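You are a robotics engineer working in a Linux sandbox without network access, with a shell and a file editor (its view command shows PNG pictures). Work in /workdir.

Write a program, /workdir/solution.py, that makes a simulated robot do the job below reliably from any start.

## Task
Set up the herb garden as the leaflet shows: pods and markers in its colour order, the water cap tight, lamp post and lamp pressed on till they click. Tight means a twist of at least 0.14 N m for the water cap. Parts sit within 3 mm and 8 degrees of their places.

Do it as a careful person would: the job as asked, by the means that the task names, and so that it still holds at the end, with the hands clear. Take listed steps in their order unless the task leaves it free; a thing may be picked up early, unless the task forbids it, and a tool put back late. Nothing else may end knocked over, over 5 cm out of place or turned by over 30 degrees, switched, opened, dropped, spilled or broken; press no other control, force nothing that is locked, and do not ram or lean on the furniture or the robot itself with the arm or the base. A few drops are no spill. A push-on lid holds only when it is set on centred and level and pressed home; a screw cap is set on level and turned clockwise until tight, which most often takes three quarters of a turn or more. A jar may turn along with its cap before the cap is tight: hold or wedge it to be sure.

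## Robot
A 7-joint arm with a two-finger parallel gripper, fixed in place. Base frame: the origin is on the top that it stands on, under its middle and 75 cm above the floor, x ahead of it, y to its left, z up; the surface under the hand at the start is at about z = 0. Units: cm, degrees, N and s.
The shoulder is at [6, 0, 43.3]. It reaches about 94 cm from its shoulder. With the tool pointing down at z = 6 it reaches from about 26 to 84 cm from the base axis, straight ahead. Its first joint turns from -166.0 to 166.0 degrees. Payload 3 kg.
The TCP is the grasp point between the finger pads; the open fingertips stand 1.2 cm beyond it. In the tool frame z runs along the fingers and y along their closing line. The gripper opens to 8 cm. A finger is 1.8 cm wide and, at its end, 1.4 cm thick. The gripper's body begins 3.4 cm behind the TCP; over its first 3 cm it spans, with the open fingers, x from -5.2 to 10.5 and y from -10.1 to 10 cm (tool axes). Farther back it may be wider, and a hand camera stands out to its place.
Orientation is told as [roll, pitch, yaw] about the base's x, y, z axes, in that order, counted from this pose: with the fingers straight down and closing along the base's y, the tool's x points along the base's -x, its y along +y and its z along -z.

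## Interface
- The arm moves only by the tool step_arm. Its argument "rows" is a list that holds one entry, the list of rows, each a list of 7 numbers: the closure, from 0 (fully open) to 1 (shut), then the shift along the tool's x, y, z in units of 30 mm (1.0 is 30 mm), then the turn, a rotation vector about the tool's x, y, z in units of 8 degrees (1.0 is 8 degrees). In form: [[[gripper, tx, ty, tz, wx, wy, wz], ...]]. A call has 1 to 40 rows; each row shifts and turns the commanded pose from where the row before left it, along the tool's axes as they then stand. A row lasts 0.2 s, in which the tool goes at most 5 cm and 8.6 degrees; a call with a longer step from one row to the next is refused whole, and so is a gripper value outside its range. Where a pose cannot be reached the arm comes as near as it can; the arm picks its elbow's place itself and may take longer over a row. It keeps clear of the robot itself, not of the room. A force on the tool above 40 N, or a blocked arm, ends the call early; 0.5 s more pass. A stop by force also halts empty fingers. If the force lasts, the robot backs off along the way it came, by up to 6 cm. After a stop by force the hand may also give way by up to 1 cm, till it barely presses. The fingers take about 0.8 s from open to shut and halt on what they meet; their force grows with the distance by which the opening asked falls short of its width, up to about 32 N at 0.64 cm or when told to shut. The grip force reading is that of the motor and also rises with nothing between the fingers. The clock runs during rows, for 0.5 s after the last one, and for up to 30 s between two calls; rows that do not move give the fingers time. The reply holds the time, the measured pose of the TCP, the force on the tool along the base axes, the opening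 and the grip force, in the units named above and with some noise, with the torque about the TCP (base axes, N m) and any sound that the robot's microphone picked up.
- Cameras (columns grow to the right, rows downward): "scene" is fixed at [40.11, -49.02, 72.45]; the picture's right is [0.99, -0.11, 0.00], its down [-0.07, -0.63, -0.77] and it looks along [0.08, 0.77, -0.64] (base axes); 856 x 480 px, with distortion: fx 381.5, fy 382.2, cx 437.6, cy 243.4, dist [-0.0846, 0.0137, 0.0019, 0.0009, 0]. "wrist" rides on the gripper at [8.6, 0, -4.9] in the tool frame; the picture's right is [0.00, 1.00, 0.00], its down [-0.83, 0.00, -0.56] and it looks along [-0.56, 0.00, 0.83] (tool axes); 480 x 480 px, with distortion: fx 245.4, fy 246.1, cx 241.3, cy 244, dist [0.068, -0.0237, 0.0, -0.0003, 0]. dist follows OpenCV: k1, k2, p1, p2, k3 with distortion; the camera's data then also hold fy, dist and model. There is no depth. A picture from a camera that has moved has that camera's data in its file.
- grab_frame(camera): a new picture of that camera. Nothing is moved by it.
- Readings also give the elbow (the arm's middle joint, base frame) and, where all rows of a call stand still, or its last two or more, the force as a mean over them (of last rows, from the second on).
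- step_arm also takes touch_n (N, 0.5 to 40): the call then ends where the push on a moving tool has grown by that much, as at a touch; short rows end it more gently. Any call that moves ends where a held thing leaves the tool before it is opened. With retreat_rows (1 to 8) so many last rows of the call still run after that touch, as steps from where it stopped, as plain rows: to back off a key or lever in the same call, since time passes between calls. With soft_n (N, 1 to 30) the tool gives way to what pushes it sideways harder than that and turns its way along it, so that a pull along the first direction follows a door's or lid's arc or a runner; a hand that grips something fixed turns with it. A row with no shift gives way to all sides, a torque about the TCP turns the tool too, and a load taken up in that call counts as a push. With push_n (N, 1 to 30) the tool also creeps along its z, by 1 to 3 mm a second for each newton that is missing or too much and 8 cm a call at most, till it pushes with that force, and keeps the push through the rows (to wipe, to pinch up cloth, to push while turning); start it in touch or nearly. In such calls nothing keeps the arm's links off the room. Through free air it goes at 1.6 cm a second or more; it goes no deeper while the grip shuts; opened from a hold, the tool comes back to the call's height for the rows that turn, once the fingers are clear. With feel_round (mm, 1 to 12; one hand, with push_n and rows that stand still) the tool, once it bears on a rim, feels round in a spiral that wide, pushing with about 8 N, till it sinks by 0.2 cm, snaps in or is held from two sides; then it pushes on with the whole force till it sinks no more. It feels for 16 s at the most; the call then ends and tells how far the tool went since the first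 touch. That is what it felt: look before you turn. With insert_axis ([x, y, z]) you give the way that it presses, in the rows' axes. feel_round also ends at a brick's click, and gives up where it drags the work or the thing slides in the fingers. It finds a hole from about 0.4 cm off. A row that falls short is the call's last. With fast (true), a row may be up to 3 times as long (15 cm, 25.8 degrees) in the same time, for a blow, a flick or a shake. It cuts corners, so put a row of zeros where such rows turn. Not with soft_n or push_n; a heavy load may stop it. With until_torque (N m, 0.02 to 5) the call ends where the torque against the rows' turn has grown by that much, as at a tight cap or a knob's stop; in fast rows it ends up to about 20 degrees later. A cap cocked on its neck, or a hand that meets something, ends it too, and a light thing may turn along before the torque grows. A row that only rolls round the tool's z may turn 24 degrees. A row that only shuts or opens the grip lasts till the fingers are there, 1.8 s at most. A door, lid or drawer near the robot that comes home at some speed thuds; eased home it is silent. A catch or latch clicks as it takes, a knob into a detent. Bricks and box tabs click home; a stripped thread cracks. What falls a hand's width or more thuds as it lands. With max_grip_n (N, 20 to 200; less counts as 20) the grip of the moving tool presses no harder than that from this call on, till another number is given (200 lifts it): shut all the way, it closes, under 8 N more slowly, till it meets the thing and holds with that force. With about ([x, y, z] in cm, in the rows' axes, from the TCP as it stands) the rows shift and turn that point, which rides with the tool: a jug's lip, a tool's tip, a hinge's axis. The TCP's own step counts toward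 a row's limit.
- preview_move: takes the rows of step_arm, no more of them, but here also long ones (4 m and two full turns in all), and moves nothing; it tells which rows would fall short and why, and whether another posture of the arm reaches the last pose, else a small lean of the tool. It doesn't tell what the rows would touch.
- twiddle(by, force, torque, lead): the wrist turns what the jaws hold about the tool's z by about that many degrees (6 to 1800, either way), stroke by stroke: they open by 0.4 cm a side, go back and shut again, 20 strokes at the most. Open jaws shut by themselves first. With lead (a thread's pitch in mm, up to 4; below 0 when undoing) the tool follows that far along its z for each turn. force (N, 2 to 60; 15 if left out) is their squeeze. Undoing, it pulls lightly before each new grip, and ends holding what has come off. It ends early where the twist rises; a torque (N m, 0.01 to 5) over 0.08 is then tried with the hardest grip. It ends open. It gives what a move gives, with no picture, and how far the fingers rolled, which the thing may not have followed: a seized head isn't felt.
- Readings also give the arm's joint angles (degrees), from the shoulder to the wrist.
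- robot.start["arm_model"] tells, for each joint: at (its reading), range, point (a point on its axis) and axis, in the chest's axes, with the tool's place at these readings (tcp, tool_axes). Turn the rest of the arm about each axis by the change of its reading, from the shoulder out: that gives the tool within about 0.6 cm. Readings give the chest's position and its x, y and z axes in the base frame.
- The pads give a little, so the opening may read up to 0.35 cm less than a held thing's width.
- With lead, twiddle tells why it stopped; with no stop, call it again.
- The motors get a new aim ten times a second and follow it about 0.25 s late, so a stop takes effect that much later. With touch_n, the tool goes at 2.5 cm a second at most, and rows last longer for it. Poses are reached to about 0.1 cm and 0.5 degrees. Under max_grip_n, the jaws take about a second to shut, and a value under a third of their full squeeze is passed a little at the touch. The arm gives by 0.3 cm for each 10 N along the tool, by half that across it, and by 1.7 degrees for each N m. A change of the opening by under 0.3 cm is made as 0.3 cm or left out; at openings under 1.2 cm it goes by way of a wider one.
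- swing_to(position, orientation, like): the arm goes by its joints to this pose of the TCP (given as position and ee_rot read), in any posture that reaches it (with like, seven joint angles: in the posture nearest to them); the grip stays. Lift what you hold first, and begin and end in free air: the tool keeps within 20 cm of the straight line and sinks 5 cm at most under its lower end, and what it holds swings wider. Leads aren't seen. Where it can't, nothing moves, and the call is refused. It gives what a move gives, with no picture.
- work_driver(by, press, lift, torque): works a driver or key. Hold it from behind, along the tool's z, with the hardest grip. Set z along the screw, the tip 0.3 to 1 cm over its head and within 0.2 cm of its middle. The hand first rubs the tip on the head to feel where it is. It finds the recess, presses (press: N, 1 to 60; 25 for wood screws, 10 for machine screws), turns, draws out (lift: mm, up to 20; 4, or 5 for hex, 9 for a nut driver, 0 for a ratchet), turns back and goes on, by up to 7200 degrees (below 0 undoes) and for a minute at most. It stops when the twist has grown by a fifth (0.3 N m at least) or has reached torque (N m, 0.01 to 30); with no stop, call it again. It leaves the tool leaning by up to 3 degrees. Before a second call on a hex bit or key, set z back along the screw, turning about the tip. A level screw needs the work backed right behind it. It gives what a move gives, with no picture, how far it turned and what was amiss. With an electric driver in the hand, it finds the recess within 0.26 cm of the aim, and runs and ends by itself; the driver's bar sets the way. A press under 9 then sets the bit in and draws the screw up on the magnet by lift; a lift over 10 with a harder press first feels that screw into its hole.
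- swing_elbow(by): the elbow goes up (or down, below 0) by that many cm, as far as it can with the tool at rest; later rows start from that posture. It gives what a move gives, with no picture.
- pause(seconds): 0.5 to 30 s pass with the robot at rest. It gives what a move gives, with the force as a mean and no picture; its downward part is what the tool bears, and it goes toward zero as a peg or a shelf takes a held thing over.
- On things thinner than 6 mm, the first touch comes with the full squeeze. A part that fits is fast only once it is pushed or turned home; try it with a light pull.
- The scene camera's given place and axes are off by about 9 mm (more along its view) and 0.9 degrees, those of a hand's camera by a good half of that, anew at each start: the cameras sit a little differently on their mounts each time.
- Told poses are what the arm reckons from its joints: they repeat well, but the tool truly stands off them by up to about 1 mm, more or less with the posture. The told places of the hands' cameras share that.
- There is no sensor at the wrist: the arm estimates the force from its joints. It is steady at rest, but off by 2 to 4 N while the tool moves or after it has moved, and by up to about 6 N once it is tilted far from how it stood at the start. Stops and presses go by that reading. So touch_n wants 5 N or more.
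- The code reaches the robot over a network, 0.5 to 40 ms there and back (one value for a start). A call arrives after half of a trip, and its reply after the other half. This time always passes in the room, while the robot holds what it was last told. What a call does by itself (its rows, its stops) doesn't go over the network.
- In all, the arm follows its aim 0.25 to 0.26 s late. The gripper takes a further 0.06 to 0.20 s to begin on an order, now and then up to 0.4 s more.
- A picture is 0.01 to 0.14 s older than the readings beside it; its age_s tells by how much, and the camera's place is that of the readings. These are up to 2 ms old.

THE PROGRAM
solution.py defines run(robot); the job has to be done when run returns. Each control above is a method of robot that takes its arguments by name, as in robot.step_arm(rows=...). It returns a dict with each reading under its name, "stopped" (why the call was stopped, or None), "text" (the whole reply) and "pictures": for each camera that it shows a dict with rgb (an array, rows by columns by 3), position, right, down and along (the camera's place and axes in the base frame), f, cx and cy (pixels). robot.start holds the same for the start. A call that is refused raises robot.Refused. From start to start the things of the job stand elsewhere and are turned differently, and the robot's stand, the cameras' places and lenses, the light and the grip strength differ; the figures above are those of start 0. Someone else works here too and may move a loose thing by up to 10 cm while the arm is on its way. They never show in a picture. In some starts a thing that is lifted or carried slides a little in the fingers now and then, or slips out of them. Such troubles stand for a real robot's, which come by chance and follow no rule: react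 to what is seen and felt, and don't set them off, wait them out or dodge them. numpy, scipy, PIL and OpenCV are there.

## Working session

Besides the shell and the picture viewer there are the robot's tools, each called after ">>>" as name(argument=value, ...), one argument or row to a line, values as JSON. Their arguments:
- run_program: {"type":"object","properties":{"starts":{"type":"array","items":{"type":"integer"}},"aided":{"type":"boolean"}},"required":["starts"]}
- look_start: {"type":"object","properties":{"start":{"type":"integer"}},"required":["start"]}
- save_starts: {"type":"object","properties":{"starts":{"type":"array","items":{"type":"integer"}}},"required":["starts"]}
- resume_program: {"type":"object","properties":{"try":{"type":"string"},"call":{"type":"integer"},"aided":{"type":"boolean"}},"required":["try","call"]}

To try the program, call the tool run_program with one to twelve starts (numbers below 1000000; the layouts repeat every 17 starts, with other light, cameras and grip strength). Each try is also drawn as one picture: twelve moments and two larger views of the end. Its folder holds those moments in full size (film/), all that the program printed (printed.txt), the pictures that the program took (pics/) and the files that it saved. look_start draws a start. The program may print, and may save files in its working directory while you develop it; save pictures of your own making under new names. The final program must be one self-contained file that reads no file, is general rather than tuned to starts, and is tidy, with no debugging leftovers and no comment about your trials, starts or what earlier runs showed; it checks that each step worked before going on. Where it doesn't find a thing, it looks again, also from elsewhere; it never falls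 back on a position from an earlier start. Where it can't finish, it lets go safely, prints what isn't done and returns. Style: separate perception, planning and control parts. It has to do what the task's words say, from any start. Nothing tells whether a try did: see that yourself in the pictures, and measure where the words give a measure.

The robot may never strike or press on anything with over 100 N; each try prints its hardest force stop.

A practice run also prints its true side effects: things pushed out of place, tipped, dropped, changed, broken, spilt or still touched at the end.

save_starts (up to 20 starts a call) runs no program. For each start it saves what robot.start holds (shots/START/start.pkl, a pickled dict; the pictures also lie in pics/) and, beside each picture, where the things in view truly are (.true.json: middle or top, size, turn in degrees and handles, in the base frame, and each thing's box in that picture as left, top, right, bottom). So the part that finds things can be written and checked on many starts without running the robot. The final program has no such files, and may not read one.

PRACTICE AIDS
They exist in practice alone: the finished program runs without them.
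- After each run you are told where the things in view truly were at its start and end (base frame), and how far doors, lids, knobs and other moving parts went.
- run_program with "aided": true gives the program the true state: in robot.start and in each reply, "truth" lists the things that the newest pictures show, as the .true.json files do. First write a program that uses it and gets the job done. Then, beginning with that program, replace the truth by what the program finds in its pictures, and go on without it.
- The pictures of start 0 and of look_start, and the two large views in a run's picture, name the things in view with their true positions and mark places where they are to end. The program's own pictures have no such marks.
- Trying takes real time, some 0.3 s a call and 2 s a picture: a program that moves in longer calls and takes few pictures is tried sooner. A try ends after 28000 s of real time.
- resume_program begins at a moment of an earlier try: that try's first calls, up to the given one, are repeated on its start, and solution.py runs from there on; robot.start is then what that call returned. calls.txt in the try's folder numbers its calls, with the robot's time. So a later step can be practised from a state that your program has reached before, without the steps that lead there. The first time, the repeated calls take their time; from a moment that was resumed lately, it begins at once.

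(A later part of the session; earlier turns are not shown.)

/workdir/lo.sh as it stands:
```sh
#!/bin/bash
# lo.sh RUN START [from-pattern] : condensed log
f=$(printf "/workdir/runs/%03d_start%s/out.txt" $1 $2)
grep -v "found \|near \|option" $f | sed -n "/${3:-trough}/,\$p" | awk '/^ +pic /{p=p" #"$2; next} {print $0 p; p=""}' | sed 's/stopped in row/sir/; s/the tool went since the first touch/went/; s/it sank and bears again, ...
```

>>> run_program(
  starts=[35,42,108,113,116,106,115,102,111,112,117],
)

```text
start 35: the program ran to its end; ended at 1295 s after 741 calls; force stops 1, the hardest at 40 N; side effects: none; picture: runs/026_start35/film.png
truly, at the start (base frame, cm): net pot middle [29.5, 42.5, 4.1], turned 151.0 degrees; seed pod middle [11.2, 45.9, 3.4], turned 143.0 degrees; pod dome middle [31.0, -9.6, 3.4], turned -90.0 degrees; herb marker middle [18.0, -5.8, 3.4], turned -90.0 degrees; net pot middle [14.0, 36.9, 4.1], turned -12.0 degrees; seed pod middle [22.8, 35.4, 4.6], turned -156.0 degrees; pod dome middle [29.3, -17.3, 3.4], turned 35.0 degrees; herb marker middle [18.0, 4.2, 3.4], turned -90.0 degrees; net pot middle [41.3, 49.2, 4.1], turned -94.0 degrees; seed pod middle [8.2, 29.7, 3.4], turned -51.0 degrees; pod dome middle [38.9, -14.6, 3.4], turned 138.0 degrees; herb marker middle [18.0, -10.8, 3.4], turned -90.0 degrees; net pot middle [18.4, 45.2, 4.1], turned 90.0 degrees; seed pod middle [26.6, 27.7, 4.6], turned 169.0 degrees; pod dome middle [46.5, -16.5, 3.4], turned -10.0 degrees; herb marker middle [18.0, -0.8, 3.4], turned -90.0 degrees
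truly, at the end (base frame, cm): net pot middle [38.4, 22.9, 7.3], turned 123.0 degrees; seed pod middle [38.1, 30.1, 8.2], turned 113.0 degrees; pod dome middle [38.5, 15.8, 11.4], turned 44.0 degrees; herb marker middle [33.4, 29.9, 9.2], turned -88.0 degrees; net pot middle [38.5, 15.7, 7.3], turned -64.0 degrees; seed pod middle [38.4, 22.9, 8.2], turned -153.0 degrees; pod dome middle [38.8, 8.6, 11.4], turned 109.0 degrees; herb marker middle [33.7, 22.7, 9.2], turned -88.0 degrees; net pot middle [38.2, 30.1, 7.3], turned -93.0 degrees; seed pod middle [38.5, 15.7, 8.2], turned -120.0 degrees; pod dome middle [38.4, 23.0, 11.4], turned -139.0 degrees; herb marker middle [33.9, 15.5, 9.2], turned -88.0 degrees; net pot middle [38.7, 8.5, 7.3], turned 62.0 degrees; seed pod middle [38.7, 8.6, 8.2], turned 171.0 degrees; pod dome middle [38.2, 30.1, 11.4], turned 34.0 degrees; herb marker middle [34.1, 8.3, 9.2], turned -88.0 degrees
1231 s: the lamp is no longer where it was
1277 s: the lamp did not go in
1277 s: no way to [21.5 39.4  4.4]
1277 s: no way to [ 43.5 -15.6   4.4]
1277 s: no way to [17.4 39.4  4.4]
1277 s: no way to [21.5 39.4  4.4]
1277 s: no way to [ 43.5 -15.6   4.4]
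1277 s: no way to [17.4 39.4  4.4]
1277 s: no way to [21.5 39.4  4.4]
1277 s: no way to [ 43.5 -15.6   4.4]
1277 s: no way to [17.4 39.4  4.4]
1277 s: no way to [21.5 39.4  4.4]
1277 s: no way to [ 43.5 -15.6   4.4]
1277 s: no way to [17.4 39.4  4.4]
1277 s: no way to [21.5 39.4  4.4]
1277 s: no way to [ 43.5 -15.6   4.4]
1277 s: no way to [17.4 39.4  4.4]
1277 s: no way to [21.5 39.4  4.4]
1277 s: no way to [ 43.5 -15.6   4.4]
1277 s: no way to [17.4 39.4  4.4]
1277 s: no way to [21.5 39.4  4.4]
no way to [ 43.5 -15.6   4.4]
no way to [ 43.5 -15.6   4.4]
Not done: lamp
end 1294 s, real 1950 s

start 42: the program ran to its end; ended at 1398 s after 778 calls; force stops 0; side effects: none; picture: runs/026_start42/film.png
truly, at the start (base frame, cm): net pot middle [31.0, 54.2, 4.1], turned -90.0 degrees; seed pod middle [17.6, 35.4, 4.6], turned 130.0 degrees; pod dome middle [31.0, -4.6, 3.4], turned -90.0 degrees; herb marker middle [18.0, -0.8, 3.4], turned -90.0 degrees; net pot middle [24.6, 46.9, 4.1], turned -62.0 degrees; seed pod middle [13.1, 50.0, 4.6], turned -131.0 degrees; pod dome middle [31.8, -14.5, 3.4], turned -91.0 degrees; herb marker middle [18.0, 9.2, 3.4], turned -90.0 degrees; net pot middle [39.5, 54.2, 4.1], turned -90.0 degrees; seed pod middle [9.5, 41.8, 3.4], turned -153.0 degrees; pod dome middle [39.5, -4.6, 3.4], turned -90.0 degrees; herb marker middle [18.0, -5.8, 3.4], turned -90.0 degrees; net pot middle [39.5, 46.0, 4.1], turned -90.0 degrees; seed pod middle [24.5, 36.8, 4.6], turned 127.0 degrees; pod dome middle [40.7, -13.0, 3.4], turned -109.0 degrees; herb marker middle [18.0, 4.2, 3.4], turned -90.0 degrees
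truly, at the end (base frame, cm): net pot middle [35.7, 27.8, 7.3], turned -121.0 degrees; seed pod middle [35.8, 34.9, 8.2], turned 123.0 degrees; pod dome middle [35.5, 13.4, 11.4], turned -132.0 degrees; herb marker middle [31.1, 35.1, 9.2], turned -91.0 degrees; net pot middle [35.8, 34.9, 7.3], turned -83.0 degrees; seed pod middle [35.7, 27.8, 8.2], turned -162.0 degrees; pod dome middle [35.8, 34.9, 11.4], turned -2.0 degrees; herb marker middle [31.1, 27.9, 9.2], turned -91.0 degrees; net pot middle [35.6, 20.5, 7.3], turned -110.0 degrees; seed pod middle [35.6, 20.4, 8.2], turned 142.0 degrees; pod dome middle [35.6, 20.5, 11.4], turned 49.0 degrees; herb marker middle [30.9, 20.7, 9.2], turned -91.0 degrees; net pot middle [35.4, 13.3, 7.3], turned -159.0 degrees; seed pod middle [35.3, 13.4, 8.2], turned 111.0 degrees; pod dome middle [35.7, 27.8, 11.4], turned -93.0 degrees; herb marker middle [30.8, 13.5, 9.2], turned -91.0 degrees
58 s: the net pot has shifted in the fingers
59 s: the net pot slipped out of the fingers
285 s: the yellow pod slipped out of the fingers
514 s: the dome is no longer where it was
The herb garden is set up.
end 1398 s, real 2177 s

start 108: the program ran to its end; ended at 1565 s after 854 calls; force stops 1, the hardest at 40 N; side effects: none; picture: runs/026_start108/film.png
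truly, at the start (base frame, cm): net pot middle [7.1, 49.2, 2.3], turned 94.0 degrees; seed pod middle [14.9, 34.7, 4.6], turned -39.0 degrees; pod dome middle [32.1, -6.1, 3.4], turned 43.0 degrees; herb marker middle [18.0, -0.8, 3.4], turned -90.0 degrees; net pot middle [26.3, 46.5, 4.1], turned 175.0 degrees; seed pod middle [24.0, 32.4, 4.6], turned 14.0 degrees; pod dome middle [48.7, -14.5, 3.4], turned -16.0 degrees; herb marker middle [18.0, 9.2, 3.4], turned -90.0 degrees; net pot middle [39.5, 54.2, 4.1], turned -90.0 degrees; seed pod middle [8.0, 35.0, 3.4], turned -59.0 degrees; pod dome middle [41.1, -7.6, 3.4], turned 121.0 degrees; herb marker middle [18.0, -5.8, 3.4], turned -90.0 degrees; net pot middle [39.5, 46.0, 4.1], turned -90.0 degrees; seed pod middle [7.2, 44.6, 1.6], turned 89.0 degrees; pod dome middle [26.6, -20.2, 2.2], turned -1.0 degrees; herb marker middle [18.0, 4.2, 3.4], turned -90.0 degrees
truly, at the end (base frame, cm): net pot middle [35.8, 14.0, 7.3], turned -155.0 degrees; seed pod middle [36.0, 35.5, 8.2], turned -58.0 degrees; pod dome middle [35.8, 28.4, 11.4], turned 23.0 degrees; herb marker middle [31.2, 35.6, 9.2], turned -90.0 degrees; net pot middle [36.0, 35.5, 7.3], turned 156.0 degrees; seed pod middle [35.9, 28.4, 8.2], turned 58.0 degrees; pod dome middle [36.0, 35.5, 11.4], turned 56.0 degrees; net pot middle [35.9, 28.4, 7.3], turned -113.0 degrees; pod dome middle [35.8, 21.3, 11.4], turned 101.0 degrees; herb marker middle [31.2, 21.2, 9.2], turned -90.0 degrees; net pot middle [35.8, 21.2, 7.3], turned -160.0 degrees; pod dome middle [35.8, 14.1, 11.4], turned -176.0 degrees; herb marker middle [31.1, 14.0, 9.2], turned -90.0 degrees; float gauge middle [39.9, 6.2, 6.6], turned -56.0 degrees; water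 cap middle [33.6, 6.3, 9.8], turned 68.0 degrees; lamp post middle [40.7, 24.7, 14.2], turned -90.0 degrees
1073 s: no way to [18.2 -5.6  5.8]
1079 s: no way to [18.2 -5.6  5.8]
1085 s: no way to [18.2 -5.6  5.8]
1091 s: no way to [18.2 -5.6  5.8]
1545 s: the lamp did not go in
1545 s: no way to [ 46.4 -13.    4.8]
1545 s: no way to [ 46.4 -11.4   4.8]
1545 s: no way to [ 46.4 -13.    4.8]
1545 s: no way to [ 46.4 -11.4   4.8]
1545 s: no way to [ 46.4 -13.    4.8]
1545 s: no way to [ 46.4 -11.4   4.8]
1545 s: no way to [ 46.4 -13.    4.8]
1545 s: no way to [ 46.4 -11.4   4.8]
1545 s: no way to [ 46.4 -13.    4.8]
1545 s: no way to [ 46.4 -11.4   4.8]
1545 s: no way to [ 46.4 -13.    4.8]
1545 s: no way to [ 46.4 -11.4   4.8]
1545 s: no way to [ 46.4 -13.    4.8]
no way to [ 46.4 -11.4   4.8]
no way to [ 46.4 -11.4   4.8]
Not done: lamp
end 1565 s, real 2337 s

start 113: the program ran to its end; ended at 1543 s after 942 calls; force stops 9, the hardest at 40 N; side effects: hg trough tipped; picture: runs/026_start113/film.png
truly, at the start (base frame, cm): net pot middle [7.0, 49.3, 2.4], turned -77.0 degrees; seed pod middle [9.5, 28.1, 3.4], turned 57.0 degrees; pod dome middle [31.8, -9.5, 3.4], turned 83.0 degrees; net pot middle [27.6, 40.6, 4.1], turned 2.0 degrees; seed pod middle [9.3, 37.7, 3.4], turned -10.0 degrees; pod dome middle [39.0, -25.2, 2.2], turned 177.0 degrees; herb marker middle [18.0, 4.2, 3.4], turned -90.0 degrees; net pot middle [39.5, 49.2, 4.1], turned -90.0 degrees; seed pod middle [18.9, 39.8, 4.6], turned 168.0 degrees; pod dome middle [38.7, -13.1, 3.4], turned -97.0 degrees; net pot middle [39.5, 41.0, 4.1], turned -90.0 degrees; seed pod middle [18.3, 33.4, 4.6], turned 118.0 degrees; pod dome middle [45.6, -20.3, 3.4],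 turned 100.0 degrees; herb marker middle [18.0, -0.8, 3.4], turned -90.0 degrees; float gauge middle [22.5, -17.8, 6.2], turned -90.0 degrees; water cap middle [17.5, 11.2, 2.2], turned -90.0 degrees
truly, at the end (base frame, cm): lamp post middle [17.5, 19.7, 9.6], turned -90.0 degrees; lamp bar middle [24.3, 8.7, 2.6], turned -89.0 degrees; herb trough middle [39.0, 14.7, 8.3], turned -110.0 degrees; red tea towel middle [22.1, 77.4, 3.2], its own corners [[17.4, 90.4, 0.1], [20.3, 74.5, 0.1], [26.9, 72.1, 0.7], [23.8, 84.0, 6.5]], 14% lying open; herb garden board middle [39.0, 15.7, 1.8], turned -90.0 degrees; leaflet middle [57.9, 14.4, 14.5], turned -97.0 degrees
1300 s: the water cap is not seen in its place
1344 s: the water cap slipped out of the fingers
1380 s: the water cap slipped out of the fingers
1424 s: a water cap is not to be seen
1443 s: a water cap is not to be seen
1462 s: a water cap is not to be seen
1488 s: a water cap is not to be seen
1505 s: a water cap is not to be seen
1524 s: a water cap is not to be seen
1543 s: a water cap is not to be seen
Not done: water cap, lamp post, lamp
end 1543 s, real 2471 s

start 116: the program ran to its end; ended at 1403 s after 805 calls; force stops 0; side effects: none; picture: runs/026_start116/film.png
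truly, at the start (base frame, cm): net pot middle [7.0, 40.5, 2.4], turned 104.0 degrees; seed pod middle [9.6, 28.2, 3.4], turned 151.0 degrees; pod dome middle [30.7, -7.5, 3.4], turned -168.0 degrees; herb marker middle [18.0, -5.8, 3.4], turned -90.0 degrees; net pot middle [30.8, 44.4, 4.1], turned 157.0 degrees; seed pod middle [21.5, 36.1, 4.6], turned -5.0 degrees; pod dome middle [29.2, -19.9, 3.4], turned 106.0 degrees; herb marker middle [18.0, 4.2, 3.4], turned -90.0 degrees; net pot middle [41.3, 48.3, 4.1], turned 171.0 degrees; seed pod middle [13.9, 48.9, 4.6], turned 152.0 degrees; pod dome middle [37.9, -14.6, 3.4], turned 38.0 degrees; herb marker middle [18.0, -10.8, 3.4], turned -90.0 degrees; net pot middle [39.5, 41.0, 4.1], turned -90.0 degrees; seed pod middle [13.9, 34.5, 4.6], turned -171.0 degrees; pod dome middle [42.6, -25.0, 2.2], turned 3.0 degrees; herb marker middle [18.0, -0.8, 3.4], turned -90.0 degrees
truly, at the end (base frame, cm): net pot middle [36.2, 8.7, 7.3], turned -75.0 degrees; seed pod middle [36.1, 30.4, 8.2], turned 111.0 degrees; pod dome middle [36.1, 15.8, 11.4], turned -47.0 degrees; herb marker middle [31.4, 30.4, 9.2], turned -90.0 degrees; net pot middle [36.1, 30.4, 7.3], turned 147.0 degrees; seed pod middle [36.2, 23.2, 8.2], turned -25.0 degrees; pod dome middle [36.1, 23.1, 11.4], turned -144.0 degrees; herb marker middle [31.4, 23.2, 9.2], turned -89.0 degrees; net pot middle [36.2, 23.2, 7.3], turned 160.0 degrees; seed pod middle [36.2, 15.8, 8.2], turned 103.0 degrees; pod dome middle [36.1, 30.4, 11.4], turned 128.0 degrees; herb marker middle [31.4, 15.9, 9.2], turned -90.0 degrees; net pot middle [36.1, 15.9, 7.3], turned -168.0 degrees; seed pod middle [36.2, 8.8, 8.2], turned 119.0 degrees; pod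 dome middle [36.2, 8.8, 11.4], turned 163.0 degrees; herb marker middle [31.4, 8.7, 9.2], turned -90.0 degrees
The herb garden is set up.
end 1403 s, real 2131 s

start 106: the program ran to its end; ended at 1653 s after 940 calls; force stops 11, the hardest at 71 N; side effects: none; picture: runs/026_start106/film.png
truly, at the start (base frame, cm): net pot middle [31.0, 54.2, 4.1], turned -90.0 degrees; seed pod middle [9.6, 34.9, 3.4], turned -124.0 degrees; pod dome middle [31.7, -8.4, 3.4], turned -102.0 degrees; herb marker middle [18.0, -0.8, 3.4], turned -90.0 degrees; net pot middle [14.6, 50.7, 4.1], turned 93.0 degrees; seed pod middle [17.7, 37.8, 4.6], turned 147.0 degrees; pod dome middle [31.6, -16.8, 3.4], turned 117.0 degrees; herb marker middle [18.0, 9.2, 3.4], turned -90.0 degrees; net pot middle [39.5, 54.2, 4.1], turned -90.0 degrees; seed pod middle [26.8, 45.1, 4.6], turned -44.0 degrees; pod dome middle [39.6, -6.0, 3.4], turned -143.0 degrees; herb marker middle [18.0, -5.8, 3.4], turned -90.0 degrees; net pot middle [36.4, 47.2, 4.1], turned -80.0 degrees; seed pod middle [11.1, 41.8, 3.4], turned -10.0 degrees; pod dome middle [35.4, -20.2, 2.2], turned -6.0 degrees; herb marker middle [18.0, 4.2, 3.4], turned -90.0 degrees
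truly, at the end (base frame, cm): net pot middle [37.6, 17.8, 8.0], turned -174.0 degrees; seed pod middle [42.7, 23.1, 8.6], turned -174.0 degrees; pod dome middle [37.9, 17.9, 12.1], turned -55.0 degrees; herb marker middle [39.4, 26.2, 9.8], turned -134.0 degrees; net pot middle [42.6, 23.0, 7.7], turned 36.0 degrees; seed pod middle [37.6, 17.9, 8.9], turned 86.0 degrees; pod dome middle [32.9, 12.7, 12.4], turned 175.0 degrees; herb marker middle [34.4, 21.0, 10.1], turned -134.0 degrees; net pot middle [32.6, 12.6, 8.3], turned -155.0 degrees; seed pod middle [32.7, 12.7, 9.2], turned -119.0 degrees; pod dome middle [42.8, 23.1, 11.8], turned 156.0 degrees; herb marker middle [29.4, 15.9, 10.4], turned -134.0 degrees; net pot middle [27.7, 7.4, 8.5], turned -150.0 degrees; seed pod middle [27.8, 7.4, 9.4], turned -138.0 degrees; pod dome middle [27.9, 7.5, 12.6], turned -147.0 degrees; herb marker middle [24.4, 10.7, 10.6], turned -134.0 degrees
1339 s: the lamp did not go in
1339 s: no way to [ 46.2 -13.2   4.4]
1343 s: the lamp slipped out of the fingers
1392 s: a lamp is not to be seen
1481 s: a lamp is not to be seen
1518 s: a lamp is not to be seen
1550 s: a lamp is not to be seen
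1582 s: a lamp is not to be seen
1617 s: a lamp is not to be seen
1653 s: a lamp is not to be seen
Not done: lamp
end 1653 s, real 3164 s

start 115: the program ran to its end; ended at 1350 s after 770 calls; force stops 0; side effects: none; picture: runs/026_start115/film.png
truly, at the start (base frame, cm): net pot middle [31.0, 54.2, 4.1], turned -90.0 degrees; seed pod middle [30.6, 47.2, 4.6], turned -1.0 degrees; pod dome middle [31.0, -4.6, 3.4], turned -90.0 degrees; net pot middle [11.0, 48.8, 2.9], turned -40.0 degrees; seed pod middle [7.1, 36.1, 1.6], turned -89.0 degrees; pod dome middle [36.9, -12.9, 3.4], turned -135.0 degrees; herb marker middle [18.0, 9.2, 3.4], turned -90.0 degrees; net pot middle [39.5, 54.2, 4.1], turned -90.0 degrees; seed pod middle [21.5, 47.9, 4.6], turned -141.0 degrees; pod dome middle [37.9, -4.6, 3.4], turned -13.0 degrees; net pot middle [39.5, 46.0, 4.1], turned -90.0 degrees; seed pod middle [23.3, 38.2, 4.6], turned -72.0 degrees; pod dome middle [47.9, -11.9, 3.4], turned -176.0 degrees; herb marker middle [18.0, 4.2, 3.4], turned -90.0 degrees; water cap middle [17.5, 16.2, 2.2], turned -90.0 degrees; lamp post middle [17.5, 24.7, 9.6], turned -90.0 degrees
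truly, at the end (base frame, cm): net pot middle [35.8, 13.8, 7.3], turned -128.0 degrees; seed pod middle [36.0, 35.4, 8.2], turned -10.0 degrees; pod dome middle [35.8, 13.7, 11.4], turned -128.0 degrees; herb marker middle [31.3, 35.4, 9.2], turned -90.0 degrees; net pot middle [36.0, 35.4, 7.3], turned -39.0 degrees; seed pod middle [35.9, 28.2, 8.2], turned 107.0 degrees; pod dome middle [35.9, 28.2, 11.4], turned -76.0 degrees; herb marker middle [31.2, 28.2, 9.2], turned -90.0 degrees; net pot middle [35.9, 21.0, 7.3], turned -110.0 degrees; seed pod middle [35.8, 21.0, 8.2], turned -171.0 degrees; pod dome middle [35.9, 21.0, 11.4], turned 106.0 degrees; herb marker middle [31.2, 20.9, 9.2], turned -91.0 degrees; net pot middle [35.9, 28.2, 7.3], turned -160.0 degrees; seed pod middle [35.8, 13.9, 8.2], turned -112.0 degrees; pod dome middle [36.0, 35.4, 11.4], turned -76.0 degrees; herb marker middle [31.1, 13.8, 9.2], turned -90.0 degrees
The herb garden is set up.
end 1350 s, real 2070 s

start 102: the program ran to its end; ended at 1461 s after 845 calls; force stops 1, the hardest at 40 N; side effects: none; picture: runs/026_start102/film.png
truly, at the start (base frame, cm): net pot middle [25.4, 48.7, 4.1], turned 117.0 degrees; seed pod middle [17.6, 34.5, 4.6], turned -75.0 degrees; pod dome middle [32.6, -8.0, 3.4], turned 73.0 degrees; herb marker middle [18.0, -5.8, 3.4], turned -90.0 degrees; net pot middle [6.6, 42.5, 2.4], turned 102.0 degrees; seed pod middle [26.2, 41.3, 4.6], turned 55.0 degrees; pod dome middle [31.7, -22.2, 3.4], turned 171.0 degrees; herb marker middle [18.0, 4.2, 3.4], turned -90.0 degrees; net pot middle [39.5, 49.2, 4.1], turned -90.0 degrees; seed pod middle [10.1, 33.0, 3.4], turned 128.0 degrees; pod dome middle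 [39.5, -9.6, 3.4], turned -90.0 degrees; herb marker middle [18.0, -10.8, 3.4], turned -90.0 degrees; net pot middle [35.4, 40.8, 4.1], turned -115.0 degrees; seed pod middle [26.5, 28.6, 4.6], turned 96.0 degrees; pod dome middle [41.1, -18.0, 3.4], turned -90.0 degrees; herb marker middle [18.0, -0.8, 3.4], turned -90.0 degrees
truly, at the end (base frame, cm): net pot middle [35.8, 15.9, 7.3], turned 77.0 degrees; seed pod middle [35.9, 30.4, 8.2], turned -95.0 degrees; pod dome middle [35.8, 8.8, 11.4], turned 133.0 degrees; herb marker middle [31.3, 30.3, 9.2], turned -91.0 degrees; net pot middle [35.8, 8.8, 7.3], turned -132.0 degrees; seed pod middle [36.0, 23.2, 8.2], turned 34.0 degrees; pod dome middle [36.0, 30.5, 11.4], turned -70.0 degrees; herb marker middle [31.2, 23.1, 9.2], turned -90.0 degrees; net pot middle [36.0, 30.4, 7.3], turned -100.0 degrees; seed pod middle [35.8, 16.0, 8.2], turned 82.0 degrees; pod dome middle [35.8, 16.0, 11.4], turned 30.0 degrees; herb marker middle [31.1, 16.0, 9.2], turned -90.0 degrees; net pot middle [35.9, 23.1, 7.3], turned -123.0 degrees; seed pod middle [35.7, 8.8, 8.2], turned 86.0 degrees; pod dome middle [35.9, 23.2, 11.4], turned -20.0 degrees; herb marker middle [31.1, 8.7, 9.2], turned -90.0 degrees
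634 s: the yellow marker has shifted in the fingers
640 s: the yellow marker slipped out of the fingers
The herb garden is set up.
end 1461 s, real 2313 s

start 111: the program ran to its end; ended at 1644 s after 923 calls; force stops 0; side effects: none; picture: runs/026_start111/film.png
truly, at the start (base frame, cm): net pot middle [9.9, 39.3, 2.4], turned 129.0 degrees; seed pod middle [9.3, 30.1, 3.4], turned 83.0 degrees; pod dome middle [26.5, -10.4, 3.4], turned -64.0 degrees; herb marker middle [18.0, -5.8, 3.4], turned -90.0 degrees; net pot middle [29.7, 48.0, 4.1], turned -60.0 degrees; seed pod middle [18.3, 32.7, 4.6], turned -143.0 degrees; pod dome middle [28.8, -17.8, 3.4], turned -120.0 degrees; herb marker middle [18.0, 4.2, 3.4], turned -90.0 degrees; net pot middle [37.3, 49.1, 4.1], turned 89.0 degrees; seed pod middle [25.6, 28.8, 4.6], turned -5.0 degrees; pod dome middle [39.9, -7.2, 3.4], turned 77.0 degrees; herb marker middle [18.0, -10.8, 3.4], turned -90.0 degrees; net pot middle [31.6, 39.9, 4.1], turned 11.0 degrees; seed pod middle [15.3, 42.2, 4.6], turned 51.0 degrees; pod dome middle [44.2, -20.0, 3.4], turned 19.0 degrees; herb marker middle [18.0, -0.8, 3.4], turned -90.0 degrees
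truly, at the end (base frame, cm): net pot middle [35.6, 8.9, 7.3], turned 55.0 degrees; seed pod middle [35.9, 30.5, 8.2], turned -137.0 degrees; pod dome middle [35.6, 9.0, 11.4], turned -66.0 degrees; herb marker middle [31.1, 30.5, 9.2], turned -90.0 degrees; net pot middle [35.8, 30.4, 7.3], turned -69.0 degrees; seed pod middle [35.8, 23.3, 8.2], turned -173.0 degrees; pod dome middle [35.7, 16.2, 11.4], turned -31.0 degrees; herb marker middle [31.1, 23.3, 9.2], turned -90.0 degrees; net pot middle [35.8, 23.3, 7.3], turned 69.0 degrees; seed pod middle [35.7, 16.1, 8.2], turned 3.0 degrees; pod dome middle [35.8, 30.4, 11.4], turned -133.0 degrees; herb marker middle [31.0, 16.1, 9.2], turned -91.0 degrees; net pot middle [35.7, 16.1, 7.3], turned -10.0 degrees; seed pod middle [35.6, 8.9, 8.2], turned -29.0 degrees; pod dome middle [35.7, 23.3, 11.4], turned 89.0 degrees; herb marker middle [31.0, 8.9, 9.2], turned -90.0 degrees
92 s: the net pot is no longer where it was
730 s: the finger did not get in between the markers
763 s: the finger did not get in between the markers
1477 s: the fingers met something on their way down
1487 s: the fingers met something on their way down
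1491 s: no way to [25.1  8.8  4.6]
1491 s: no way to [22.5  8.8  4.4]
1500 s: the hand met something on its way down
1512 s: the fingers met something on their way down
The herb garden is set up.
end 1644 s, real 2654 s

start 112: the program ran to its end; ended at 1494 s after 835 calls; force stops 0; side effects: none; picture: runs/026_start112/film.png
truly, at the start (base frame, cm): net pot middle [22.3, 48.7, 4.1], turned -14.0 degrees; seed pod middle [10.4, 31.6, 3.4], turned 143.0 degrees; pod dome middle [25.0, -13.3, 3.4], turned 85.0 degrees; herb marker middle [18.0, -5.8, 3.4], turned -90.0 degrees; net pot middle [6.2, 42.1, 2.3], turned -77.0 degrees; seed pod middle [32.2, 43.0, 4.6], turned 128.0 degrees; pod dome middle [36.4, -17.3, 3.4], turned 139.0 degrees; herb marker middle [18.0, 4.2, 3.4], turned -90.0 degrees; net pot middle [39.5, 49.2, 4.1], turned -90.0 degrees; seed pod middle [25.8, 33.3, 4.6], turned 104.0 degrees; pod dome middle [39.5, -9.6, 3.4], turned -90.0 degrees; herb marker middle [18.0, -10.8, 3.4], turned -90.0 degrees; net pot middle [39.5, 41.0, 4.1], turned -90.0 degrees; seed pod middle [23.3, 41.1, 4.6], turned -4.0 degrees; pod dome middle [44.6, -18.8, 3.4], turned -111.0 degrees; herb marker middle [18.0, -0.8, 3.4], turned -90.0 degrees
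truly, at the end (base frame, cm): net pot middle [35.9, 30.0, 7.3], turned -34.0 degrees; seed pod middle [35.9, 30.0, 8.2], turned 143.0 degrees; pod dome middle [35.6, 8.2, 11.4], turned 35.0 degrees; herb marker middle [31.3, 30.0, 9.2], turned -91.0 degrees; net pot middle [35.6, 8.3, 7.3], turned 95.0 degrees; seed pod middle [35.8, 22.8, 8.2], turned 107.0 degrees; pod dome middle [35.6, 15.5, 11.4], turned -151.0 degrees; herb marker middle [31.1, 22.8, 9.2], turned -91.0 degrees; net pot middle [35.8, 22.8, 7.3], turned -103.0 degrees; seed pod middle [35.6, 15.5, 8.2], turned 103.0 degrees; pod dome middle [35.8, 22.7, 11.4], turned 49.0 degrees; herb marker middle [31.0, 15.6, 9.2], turned -91.0 degrees; net pot middle [35.7, 15.5, 7.3], turned -171.0 degrees; seed pod middle [35.7, 8.4, 8.2], turned -66.0 degrees; pod dome middle [35.9, 29.9, 11.4], turned -31.0 degrees; herb marker middle [30.9, 8.4, 9.2], turned -91.0 degrees
1303 s: the lamp slipped out of the fingers
1325 s: the fingers met something on their way down
1336 s: the fingers met something on their way down
1411 s: the lamp slipped out of the fingers
The herb garden is set up.
end 1494 s, real 2470 s

start 117: the program ran to its end; ended at 1427 s after 825 calls; force stops 0; side effects: none; picture: runs/026_start117/film.png
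truly, at the start (base frame, cm): net pot middle [31.0, 49.2, 4.1], turned -90.0 degrees; seed pod middle [16.8, 30.9, 4.6], turned -29.0 degrees; pod dome middle [32.1, -14.1, 3.4], turned -97.0 degrees; herb marker middle [18.0, -5.8, 3.4], turned -90.0 degrees; net pot middle [6.0, 41.7, 2.4], turned 88.0 degrees; seed pod middle [28.5, 42.4, 4.6], turned -1.0 degrees; pod dome middle [35.4, -20.3, 3.4], turned 174.0 degrees; herb marker middle [18.0, 4.2, 3.4], turned -90.0 degrees; net pot middle [39.5, 49.2, 4.1], turned -90.0 degrees; seed pod middle [33.9, 40.5, 4.6], turned 86.0 degrees; pod dome middle [39.5, -9.6, 3.4], turned -90.0 degrees; net pot middle [7.7, 31.5, 2.9], turned 52.0 degrees; seed pod middle [18.0, 36.8, 4.6], turned -180.0 degrees; pod dome middle [49.0, -19.5, 3.4], turned 156.0 degrees; herb marker middle [18.0, -0.8, 3.4], turned -90.0 degrees; water cap middle [17.5, 11.2, 2.2], turned -90.0 degrees
truly, at the end (base frame, cm): net pot middle [35.5, 16.2, 7.3], turned -119.0 degrees; seed pod middle [35.5, 30.6, 8.2], turned -19.0 degrees; pod dome middle [35.6, 9.1, 11.4], turned -27.0 degrees; herb marker middle [30.8, 30.6, 9.2], turned -90.0 degrees; net pot middle [35.6, 9.0, 7.3], turned -93.0 degrees; seed pod middle [35.5, 23.4, 8.2], turned 19.0 degrees; pod dome middle [35.6, 16.3, 11.4], turned -119.0 degrees; herb marker middle [30.7, 23.4, 9.2], turned -90.0 degrees; net pot middle [35.4, 23.4, 7.3], turned -145.0 degrees; seed pod middle [35.5, 16.2, 8.2], turned 59.0 degrees; pod dome middle [35.5, 23.3, 11.4], turned 50.0 degrees; herb marker middle [30.8, 16.1, 9.2], turned -90.0 degrees; net pot middle [35.5, 30.6, 7.3], turned 59.0 degrees; seed pod middle [35.5, 9.0, 8.2], turned 121.0 degrees; pod dome middle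 [35.5, 30.6, 11.4], turned -134.0 degrees; herb marker middle [30.9, 9.0, 9.2], turned -90.0 degrees
91 s: the net pot is no longer where it was
1280 s: the fingers met something on their way down
The herb garden is set up.
end 1427 s, real 2266 s
```

```bash
cd /workdir; W=200 N=90 ./lo.sh 26 35 "==.*lamp post"
```

```text
 == 1134 s (real 1708) lamp post [17.48 19.7 9.6 ] seat score -0.6 width 1.50
 access p=[17.48 20.13 13.5 ] yaw 89 pitch 50 roll 0 leg [0. 0. 4.6] [110. 6. -38. 155. -11. 69. -10.]
 access p=[40.75 19.84 18.2 ] yaw 90 pitch 50 roll 0 leg [0. 0. 4.1] [ 10. 16. 35. 132. -41. 82. -19.]
 locate lamp post [-0.16 -0.11 0. ] [0. 0. 4.31] 0.49 82 / 0.49 82 #108
 locate lamp post [ 0.08 -0.01 0. ] [ 0. 0. -4.06] 0.65 215 / 0.71 134 #109
 gripped 1.45 [ 0.2 -0.3 -0.2]
 held: staying 0.60 slid 0.69 foot [ 0.09 -0.2 0.35] turn [ 0.4 -0. 0.3] stayed [ 0. 0.01 -0. ] #110
 track [0. 0.] 0.01 0.00 0
 1171.8 [40.79 19.98 21.09] F [0.5, 0.1, 1.2] gap 1.47 ['sir 8: TOUCH']
 lowered 2.91 of 2.90
 1179.2 [40.54 19.81 18.21] F [1.3, -0.5, -0.3] gap 1.45 ['went: [-0.2, -0.14, -2.86]', 'sir 3: SANK']
 felt 0.03 off [-0.26 -0.19 0.03]
 track [0. 0.] 0.01 0.00 0 #111
 seated lamp post [-0.26 -0.15 -0.02] 0.61 78
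 access p=[40.75 19.41 23.9 ] yaw 45 pitch -0 roll 0 leg [0. 0. 4.1] [-13. -20. 44. 154. 21. 43. -31.]
 1200.0 [40.8 19.36 23.95] F [0.2, 0.6, 0.6] gap 0.0 ['sir 25: TOUCH']
 touched [40.8 19.36 23.95] [0.2 0.6 0.6]
 1203.7 [40.86 19.42 23.86] F [-3.5, -2.1, 17.1] gap 0.0 ['heard: snap']
 pressed [40.86 19.42 23.86] [-3.5 -2.1 17.1] 1
 track [0. 0.] 0.01 0.00 0 #112
 seated lamp post [-0.22 -0.17 -0.05] 0.66 68
 post top [40.54 19.23 22.66] was [40.75 19.41 22.7 ] [ 0.52 0.58 -179.14] Match(share=(0.67), visible=(128.5), views=2) #113 #114
 == 1214 s (real 1833) lamp [24.41 8.68 2.5 ] station score -5.3 width 4.90
 access p=[25.28 8.68 4.65] yaw -0 pitch -0 roll 0 leg [0. 0. 5.6] [ 29. 18. 7. 159. 148. -4. -112.]
 access p=[ 43.46 -18.45 4.7 ] yaw -90 pitch -0 roll 0 leg [0. 2.9 4.8] [-35. 38. 18. 119. 155. -26. -88.]
 locate lamp [ 0.16 -0.09 0. ] [0. 0. 0.09] 0.75 151 / 0.75 151 #115
 locate lamp [0. 0.01 0. ] [0. 0. 0.01] 0.44 277 / 0.05 126 #116
1231 s: the lamp is no longer where it was
 track [0. 0.] 0.01 0.00 0 #117 #118 #119
 missing []
 == 1244 s (real 1878) lamp [24.21 2.09 2.5 ] station score -9.8 width 4.90
 access p=[22.19 2.08 4.35] yaw -180 pitch 6 roll 0 leg [2. 0.3 2. ] [ -29. 25. 18. 164. -155. 16. -37.]
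 access p=[ 43.46 -15.56 4.4 ] yaw 90 pitch 6 roll 0 leg [0. 0. 5.6] [ 2. 38. -28. 122. -152. -24. 44.]
 locate lamp [-0.18 -0.07 0. ] [ 0. 0. -0.1] 0.90 69 / 0.90 69 #120
 locate lamp [ 0.01 -0. 0. ] [ 0. 0. -0.01] 0.79 197 / 0.71 128 #121
 gripped 4.75 [-0.4 -0.1 1.5]
1277 s: the lamp did not go in
1277 s: no way to [21.5 39.4 4.4]
1277 s: no way to [ 43.5 -15.6 4.4]
1277 s: no way to [17.4 39.4 4.4]
1277 s: no way to [21.5 39.4 4.4]
1277 s: no way to [ 43.5 -15.6 4.4]
1277 s: no way to [17.4 39.4 4.4]
1277 s: no way to [21.5 39.4 4.4]
1277 s: no way to [ 43.5 -15.6 4.4]
1277 s: no way to [17.4 39.4 4.4]
1277 s: no way to [21.5 39.4 4.4]
1277 s: no way to [ 43.5 -15.6 4.4]
1277 s: no way to [17.4 39.4 4.4]
1277 s: no way to [21.5 39.4 4.4]
1277 s: no way to [ 43.5 -15.6 4.4]
1277 s: no way to [17.4 39.4 4.4]
1277 s: no way to [21.5 39.4 4.4]
1277 s: no way to [ 43.5 -15.6 4.4]
1277 s: no way to [17.4 39.4 4.4]
1277 s: no way to [21.5 39.4 4.4]
no way to [ 43.5 -15.6 4.4]
no way to [ 43.5 -15.6 4.4]
 1289.1 [24.19 2.28 4.35] F [0.2, -1.3, 4.5] gap 4.75 ['sir 12: TOUCH']
Not done: lamp
end 1294 s, real 1950 s
```

```bash
cd /workdir && W=200 N=70 ./lo.sh 26 106 "==.*lamp post"
```

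```text
 == 1167 s (real 1745) lamp post [17.45 24.78 9.6 ] seat score -0.3 width 1.50
 access p=[17.45 24.92 15.3 ] yaw 89 pitch 40 roll 0 leg [0. 0. 4.6] [-20. 56. 87. 148. -52. 95. 29.]
 access p=[40.55 24.7 20. ] yaw 90 pitch 40 roll 0 leg [0. 0. 4.1] [ 8. 13. 39. 130. -34. 76. -22.]
 locate lamp post [ 0. -0.07 0. ] [0. 0. 2.19] 0.72 72 / 0.72 72 #107
 locate lamp post [-0.08 -0. 0. ] [ 0. 0. -0.66] 0.62 182 / 0.66 110 #108
 gripped 1.45 [-0.3 -0.3 -1.2]
 held: staying 0.55 slid 0.61 foot [-0.08 0.07 0.07] turn [-0.25 -0.51 -0.06] stayed [-0. 0.02 -0. ] #109
 track [-0.02 -0.05] -0.03 0.57 4
 1209.4 [40.58 24.7 19.96] F [0.0, 0.5, -1.5] gap 1.45 ['sir 27: TOUCH']
 lowered 0.04 of 2.90
 track [0. 0.] -0.03 0.00 0 #110
 seated lamp post [-0.05 -0.06 -0.02] 0.74 68
 access p=[40.55 24.56 23.9 ] yaw 45 pitch -0 roll 0 leg [0. 0. 4.1] [ -3. -14. 39. 150. 13. 42. -19.]
 1226.9 [40.53 24.6 23.95] F [-0.1, -0.6, 0.7] gap 0.0 ['sir 25: TOUCH']
 touched [40.53 24.6 23.95] [-0.1 -0.6 0.7]
 1230.6 [40.56 24.61 23.86] F [-3.7, -2.7, 14.2] gap 0.0 ['heard: snap']
 pressed [40.56 24.61 23.86] [-3.7 -2.7 14.2] 1
 track [0. 0.] -0.03 0.00 0 #111
 seated lamp post [-0.06 -0.11 -0.03] 0.72 64
 post top [40.54 24.45 22.65] was [40.55 24.56 22.7 ] [ 0.08 0.45 -178.99] Match(share=(0.73), visible=(121.0), views=2) #112 #113
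 == 1241 s (real 1855) lamp [24.35 13.74 2.5 ] seat score -6.3 width 4.90
 access p=[25.22 13.74 4.65] yaw -0 pitch -0 roll 0 leg [1.6 1.2 2. ] [124. 49. -54. 163. 110. 40. -34.]
 access p=[39.67 24.43 24.25] yaw -179 pitch 0 roll -0 leg [0. 0. 5.1] [ 77. -17. -43. 151. -16. 43. -133.]
 locate lamp [ 0.21 -0. 0. ] [0. 0. 0.03] 0.76 130 / 0.76 130 #114
 locate lamp [0.01 0.01 0. ] [0. 0. 0.01] 0.71 256 / 0.63 127 #115
 gripped 4.73 [-0.4 -0.5 0.6]
 held: staying 0.26 slid 0.65 foot [0.44 0.06 0.45] turn [ 0.81 9.23 -0.56] stayed [-0.01 -0.01 0. ] #116
 track [0. 0.] -0.03 0.00 0
 held: staying 0.64 slid 0.62 foot [-0.3 0.01 -0.18] turn [ 0.05 -1.78 -0.14] stayed [ 0. 0. -0.01] #117
 track [0. 0.] -0.03 0.00 0
 1278.4 [39.79 24.38 26.24] F [-1.0, 0.2, 0.7] gap 4.73 ['sir 4: TOUCH']
 lowered 2.29 of 1.90
 1286.3 [40.08 24.43 25.31] F [-0.2, 1.3, -3.0] gap 4.73 ['went: [0.28, 0.05, -0.93]', 'sir 3: SANK']
 felt 1.37 off [0.35 0.01 1.37]
 held: staying 0.61 slid 0.65 foot [-0.31 0. -0.17] turn [-0.02 -0.66 -0.14] stayed [0. 0. 0.01] #118
 track [0. 0.] -0.03 0.00 0
 1295.0 [39.79 24.47 26.18] F [-0.8, -0.3, 0.3] gap 4.73 ['sir 5: TOUCH']
 lowered 2.24 of 1.90
 1300.6 [40.07 24.54 25.18] F [-0.8, -0.5, 1.1] gap 4.73 ['went: [0.27, 0.07, -0.97]', 'sir 3: SANK']
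 felt 1.24 off [0.34 0.11 1.24]
 held: staying 0.55 slid 0.66 foot [-0.05 0.01 -0.07] turn [ 0.12 1.35 -0.11] stayed [0. 0. 0.] #119
 track [0. 0.] -0.03 0.00 0
 1313.1 [39.81 24.49 26.17] F [-1.1, -1.8, 1.6] gap 4.73 ['sir 6: TOUCH']
 lowered 2.22 of 1.90
 1319.2 [40.04 24.54 25.16] F [-1.4, -0.6, 0.5] gap 4.73 ['went: [0.22, 0.04, -0.98]', 'sir 3: SANK']
 felt 1.22 off [0.32 0.07 1.22]
 held: staying 0.51 slid 0.64 foot [-0.04 0. -0.08] turn [0.09 1.38 0.01] stayed [0. 0. 0.] #120
 track [0. 0.] -0.03 0.00 0
 1328.9 [39.77 24.48 26.13] F [0.9, 0.4, 1.2] gap 4.73 ['sir 6: TOUCH']
 lowered 2.18 of 1.90
 1335.5 [40.06 24.56 25.14] F [-0.8, 0.9, 0.7] gap 4.73 ['went: [0.28, 0.07, -1.0]', 'sir 3: SANK']
 felt 1.20 off [0.32 0.1 1.2 ]
1339 s: the lamp did not go in
1339 s: no way to [ 46.2 -13.2 4.4]
 1342.9 [41.08 -3.75 30.3 ] F [-0.7, 0.7, -0.1] gap 0.02 ['stopped: the held thing left the tool']
1343 s: the lamp slipped out of the fingers
 1351.5 [43.3 -4.58 19.15] F [-1.1, -0.9, 0.2] gap 0.0 ['heard: snap', 'stopped: the force on the tool passed its limit at 40 N (the readings are from after the stop)']
 track [0. 0.] -0.03 0.00 0 #121 #122 #123
 claim lamp [0. 0. 0.] Match(share=(0.0), visible=(0.0), views=0)
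 tumbled lamp (array([ 20.16, -15.31, 4.38]), array([ 0.66, -0.74, -0.12])) Match(share=(0.34), visible=(85.2), views=1) []
 missing [('lamp', '', 1)]
 1372.8 [36.27 9.5 24. ] F [-1.6, -4.6, 7.8] gap 7.96 ['stopped: the force on the tool passed its limit at 40 N (the readings are from after the stop)'] #124
 1373.7 [36.43 9.44 23.89] F [-2.4, -5.3, 12.0] gap 7.96 ['stopped: the force on the tool passed its limit at 50 N (the readings are from after the stop)']
 1374.6 [36.64 9.49 23.88] F [-1.2, -1.3, 4.6] gap 7.99 ['stopped: the force on the tool passed its limit at 41 N (the readings are from after the stop)']
 1375.6 [36.79 9.47 23.84] F [-0.5, -1.7, 6.2] gap 7.99 ['stopped: the force on the tool passed its limit at 40 N (the readings are from after the stop)']
 1376.5 [36.93 9.55 23.81] F [-1.3, -4.7, 8.6] gap 7.94 ['stopped: the force on the tool passed its limit at 46 N (the readings are from after the stop)']
 1377.4 [37.09 9.52 23.89] F [-1.4, -2.4, 6.1] gap 7.99 ['stopped: the force on the tool passed its limit at 40 N (the readings are from after the stop)']
 track [0. 0.] -0.03 0.00 0 #125 #126 #127 #128 #129 #130 #131 #132 #133
 claim lamp [-0.09 -0.01 -0.03] Match(share=(0.34), visible=(32.4), views=0)
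 tumbled lamp (array([26.39, 8.09, 5.3 ]), array([ 0.72, 0.62, -0.33])) Match(share=(0.19), visible=(182.4), views=0) []
```

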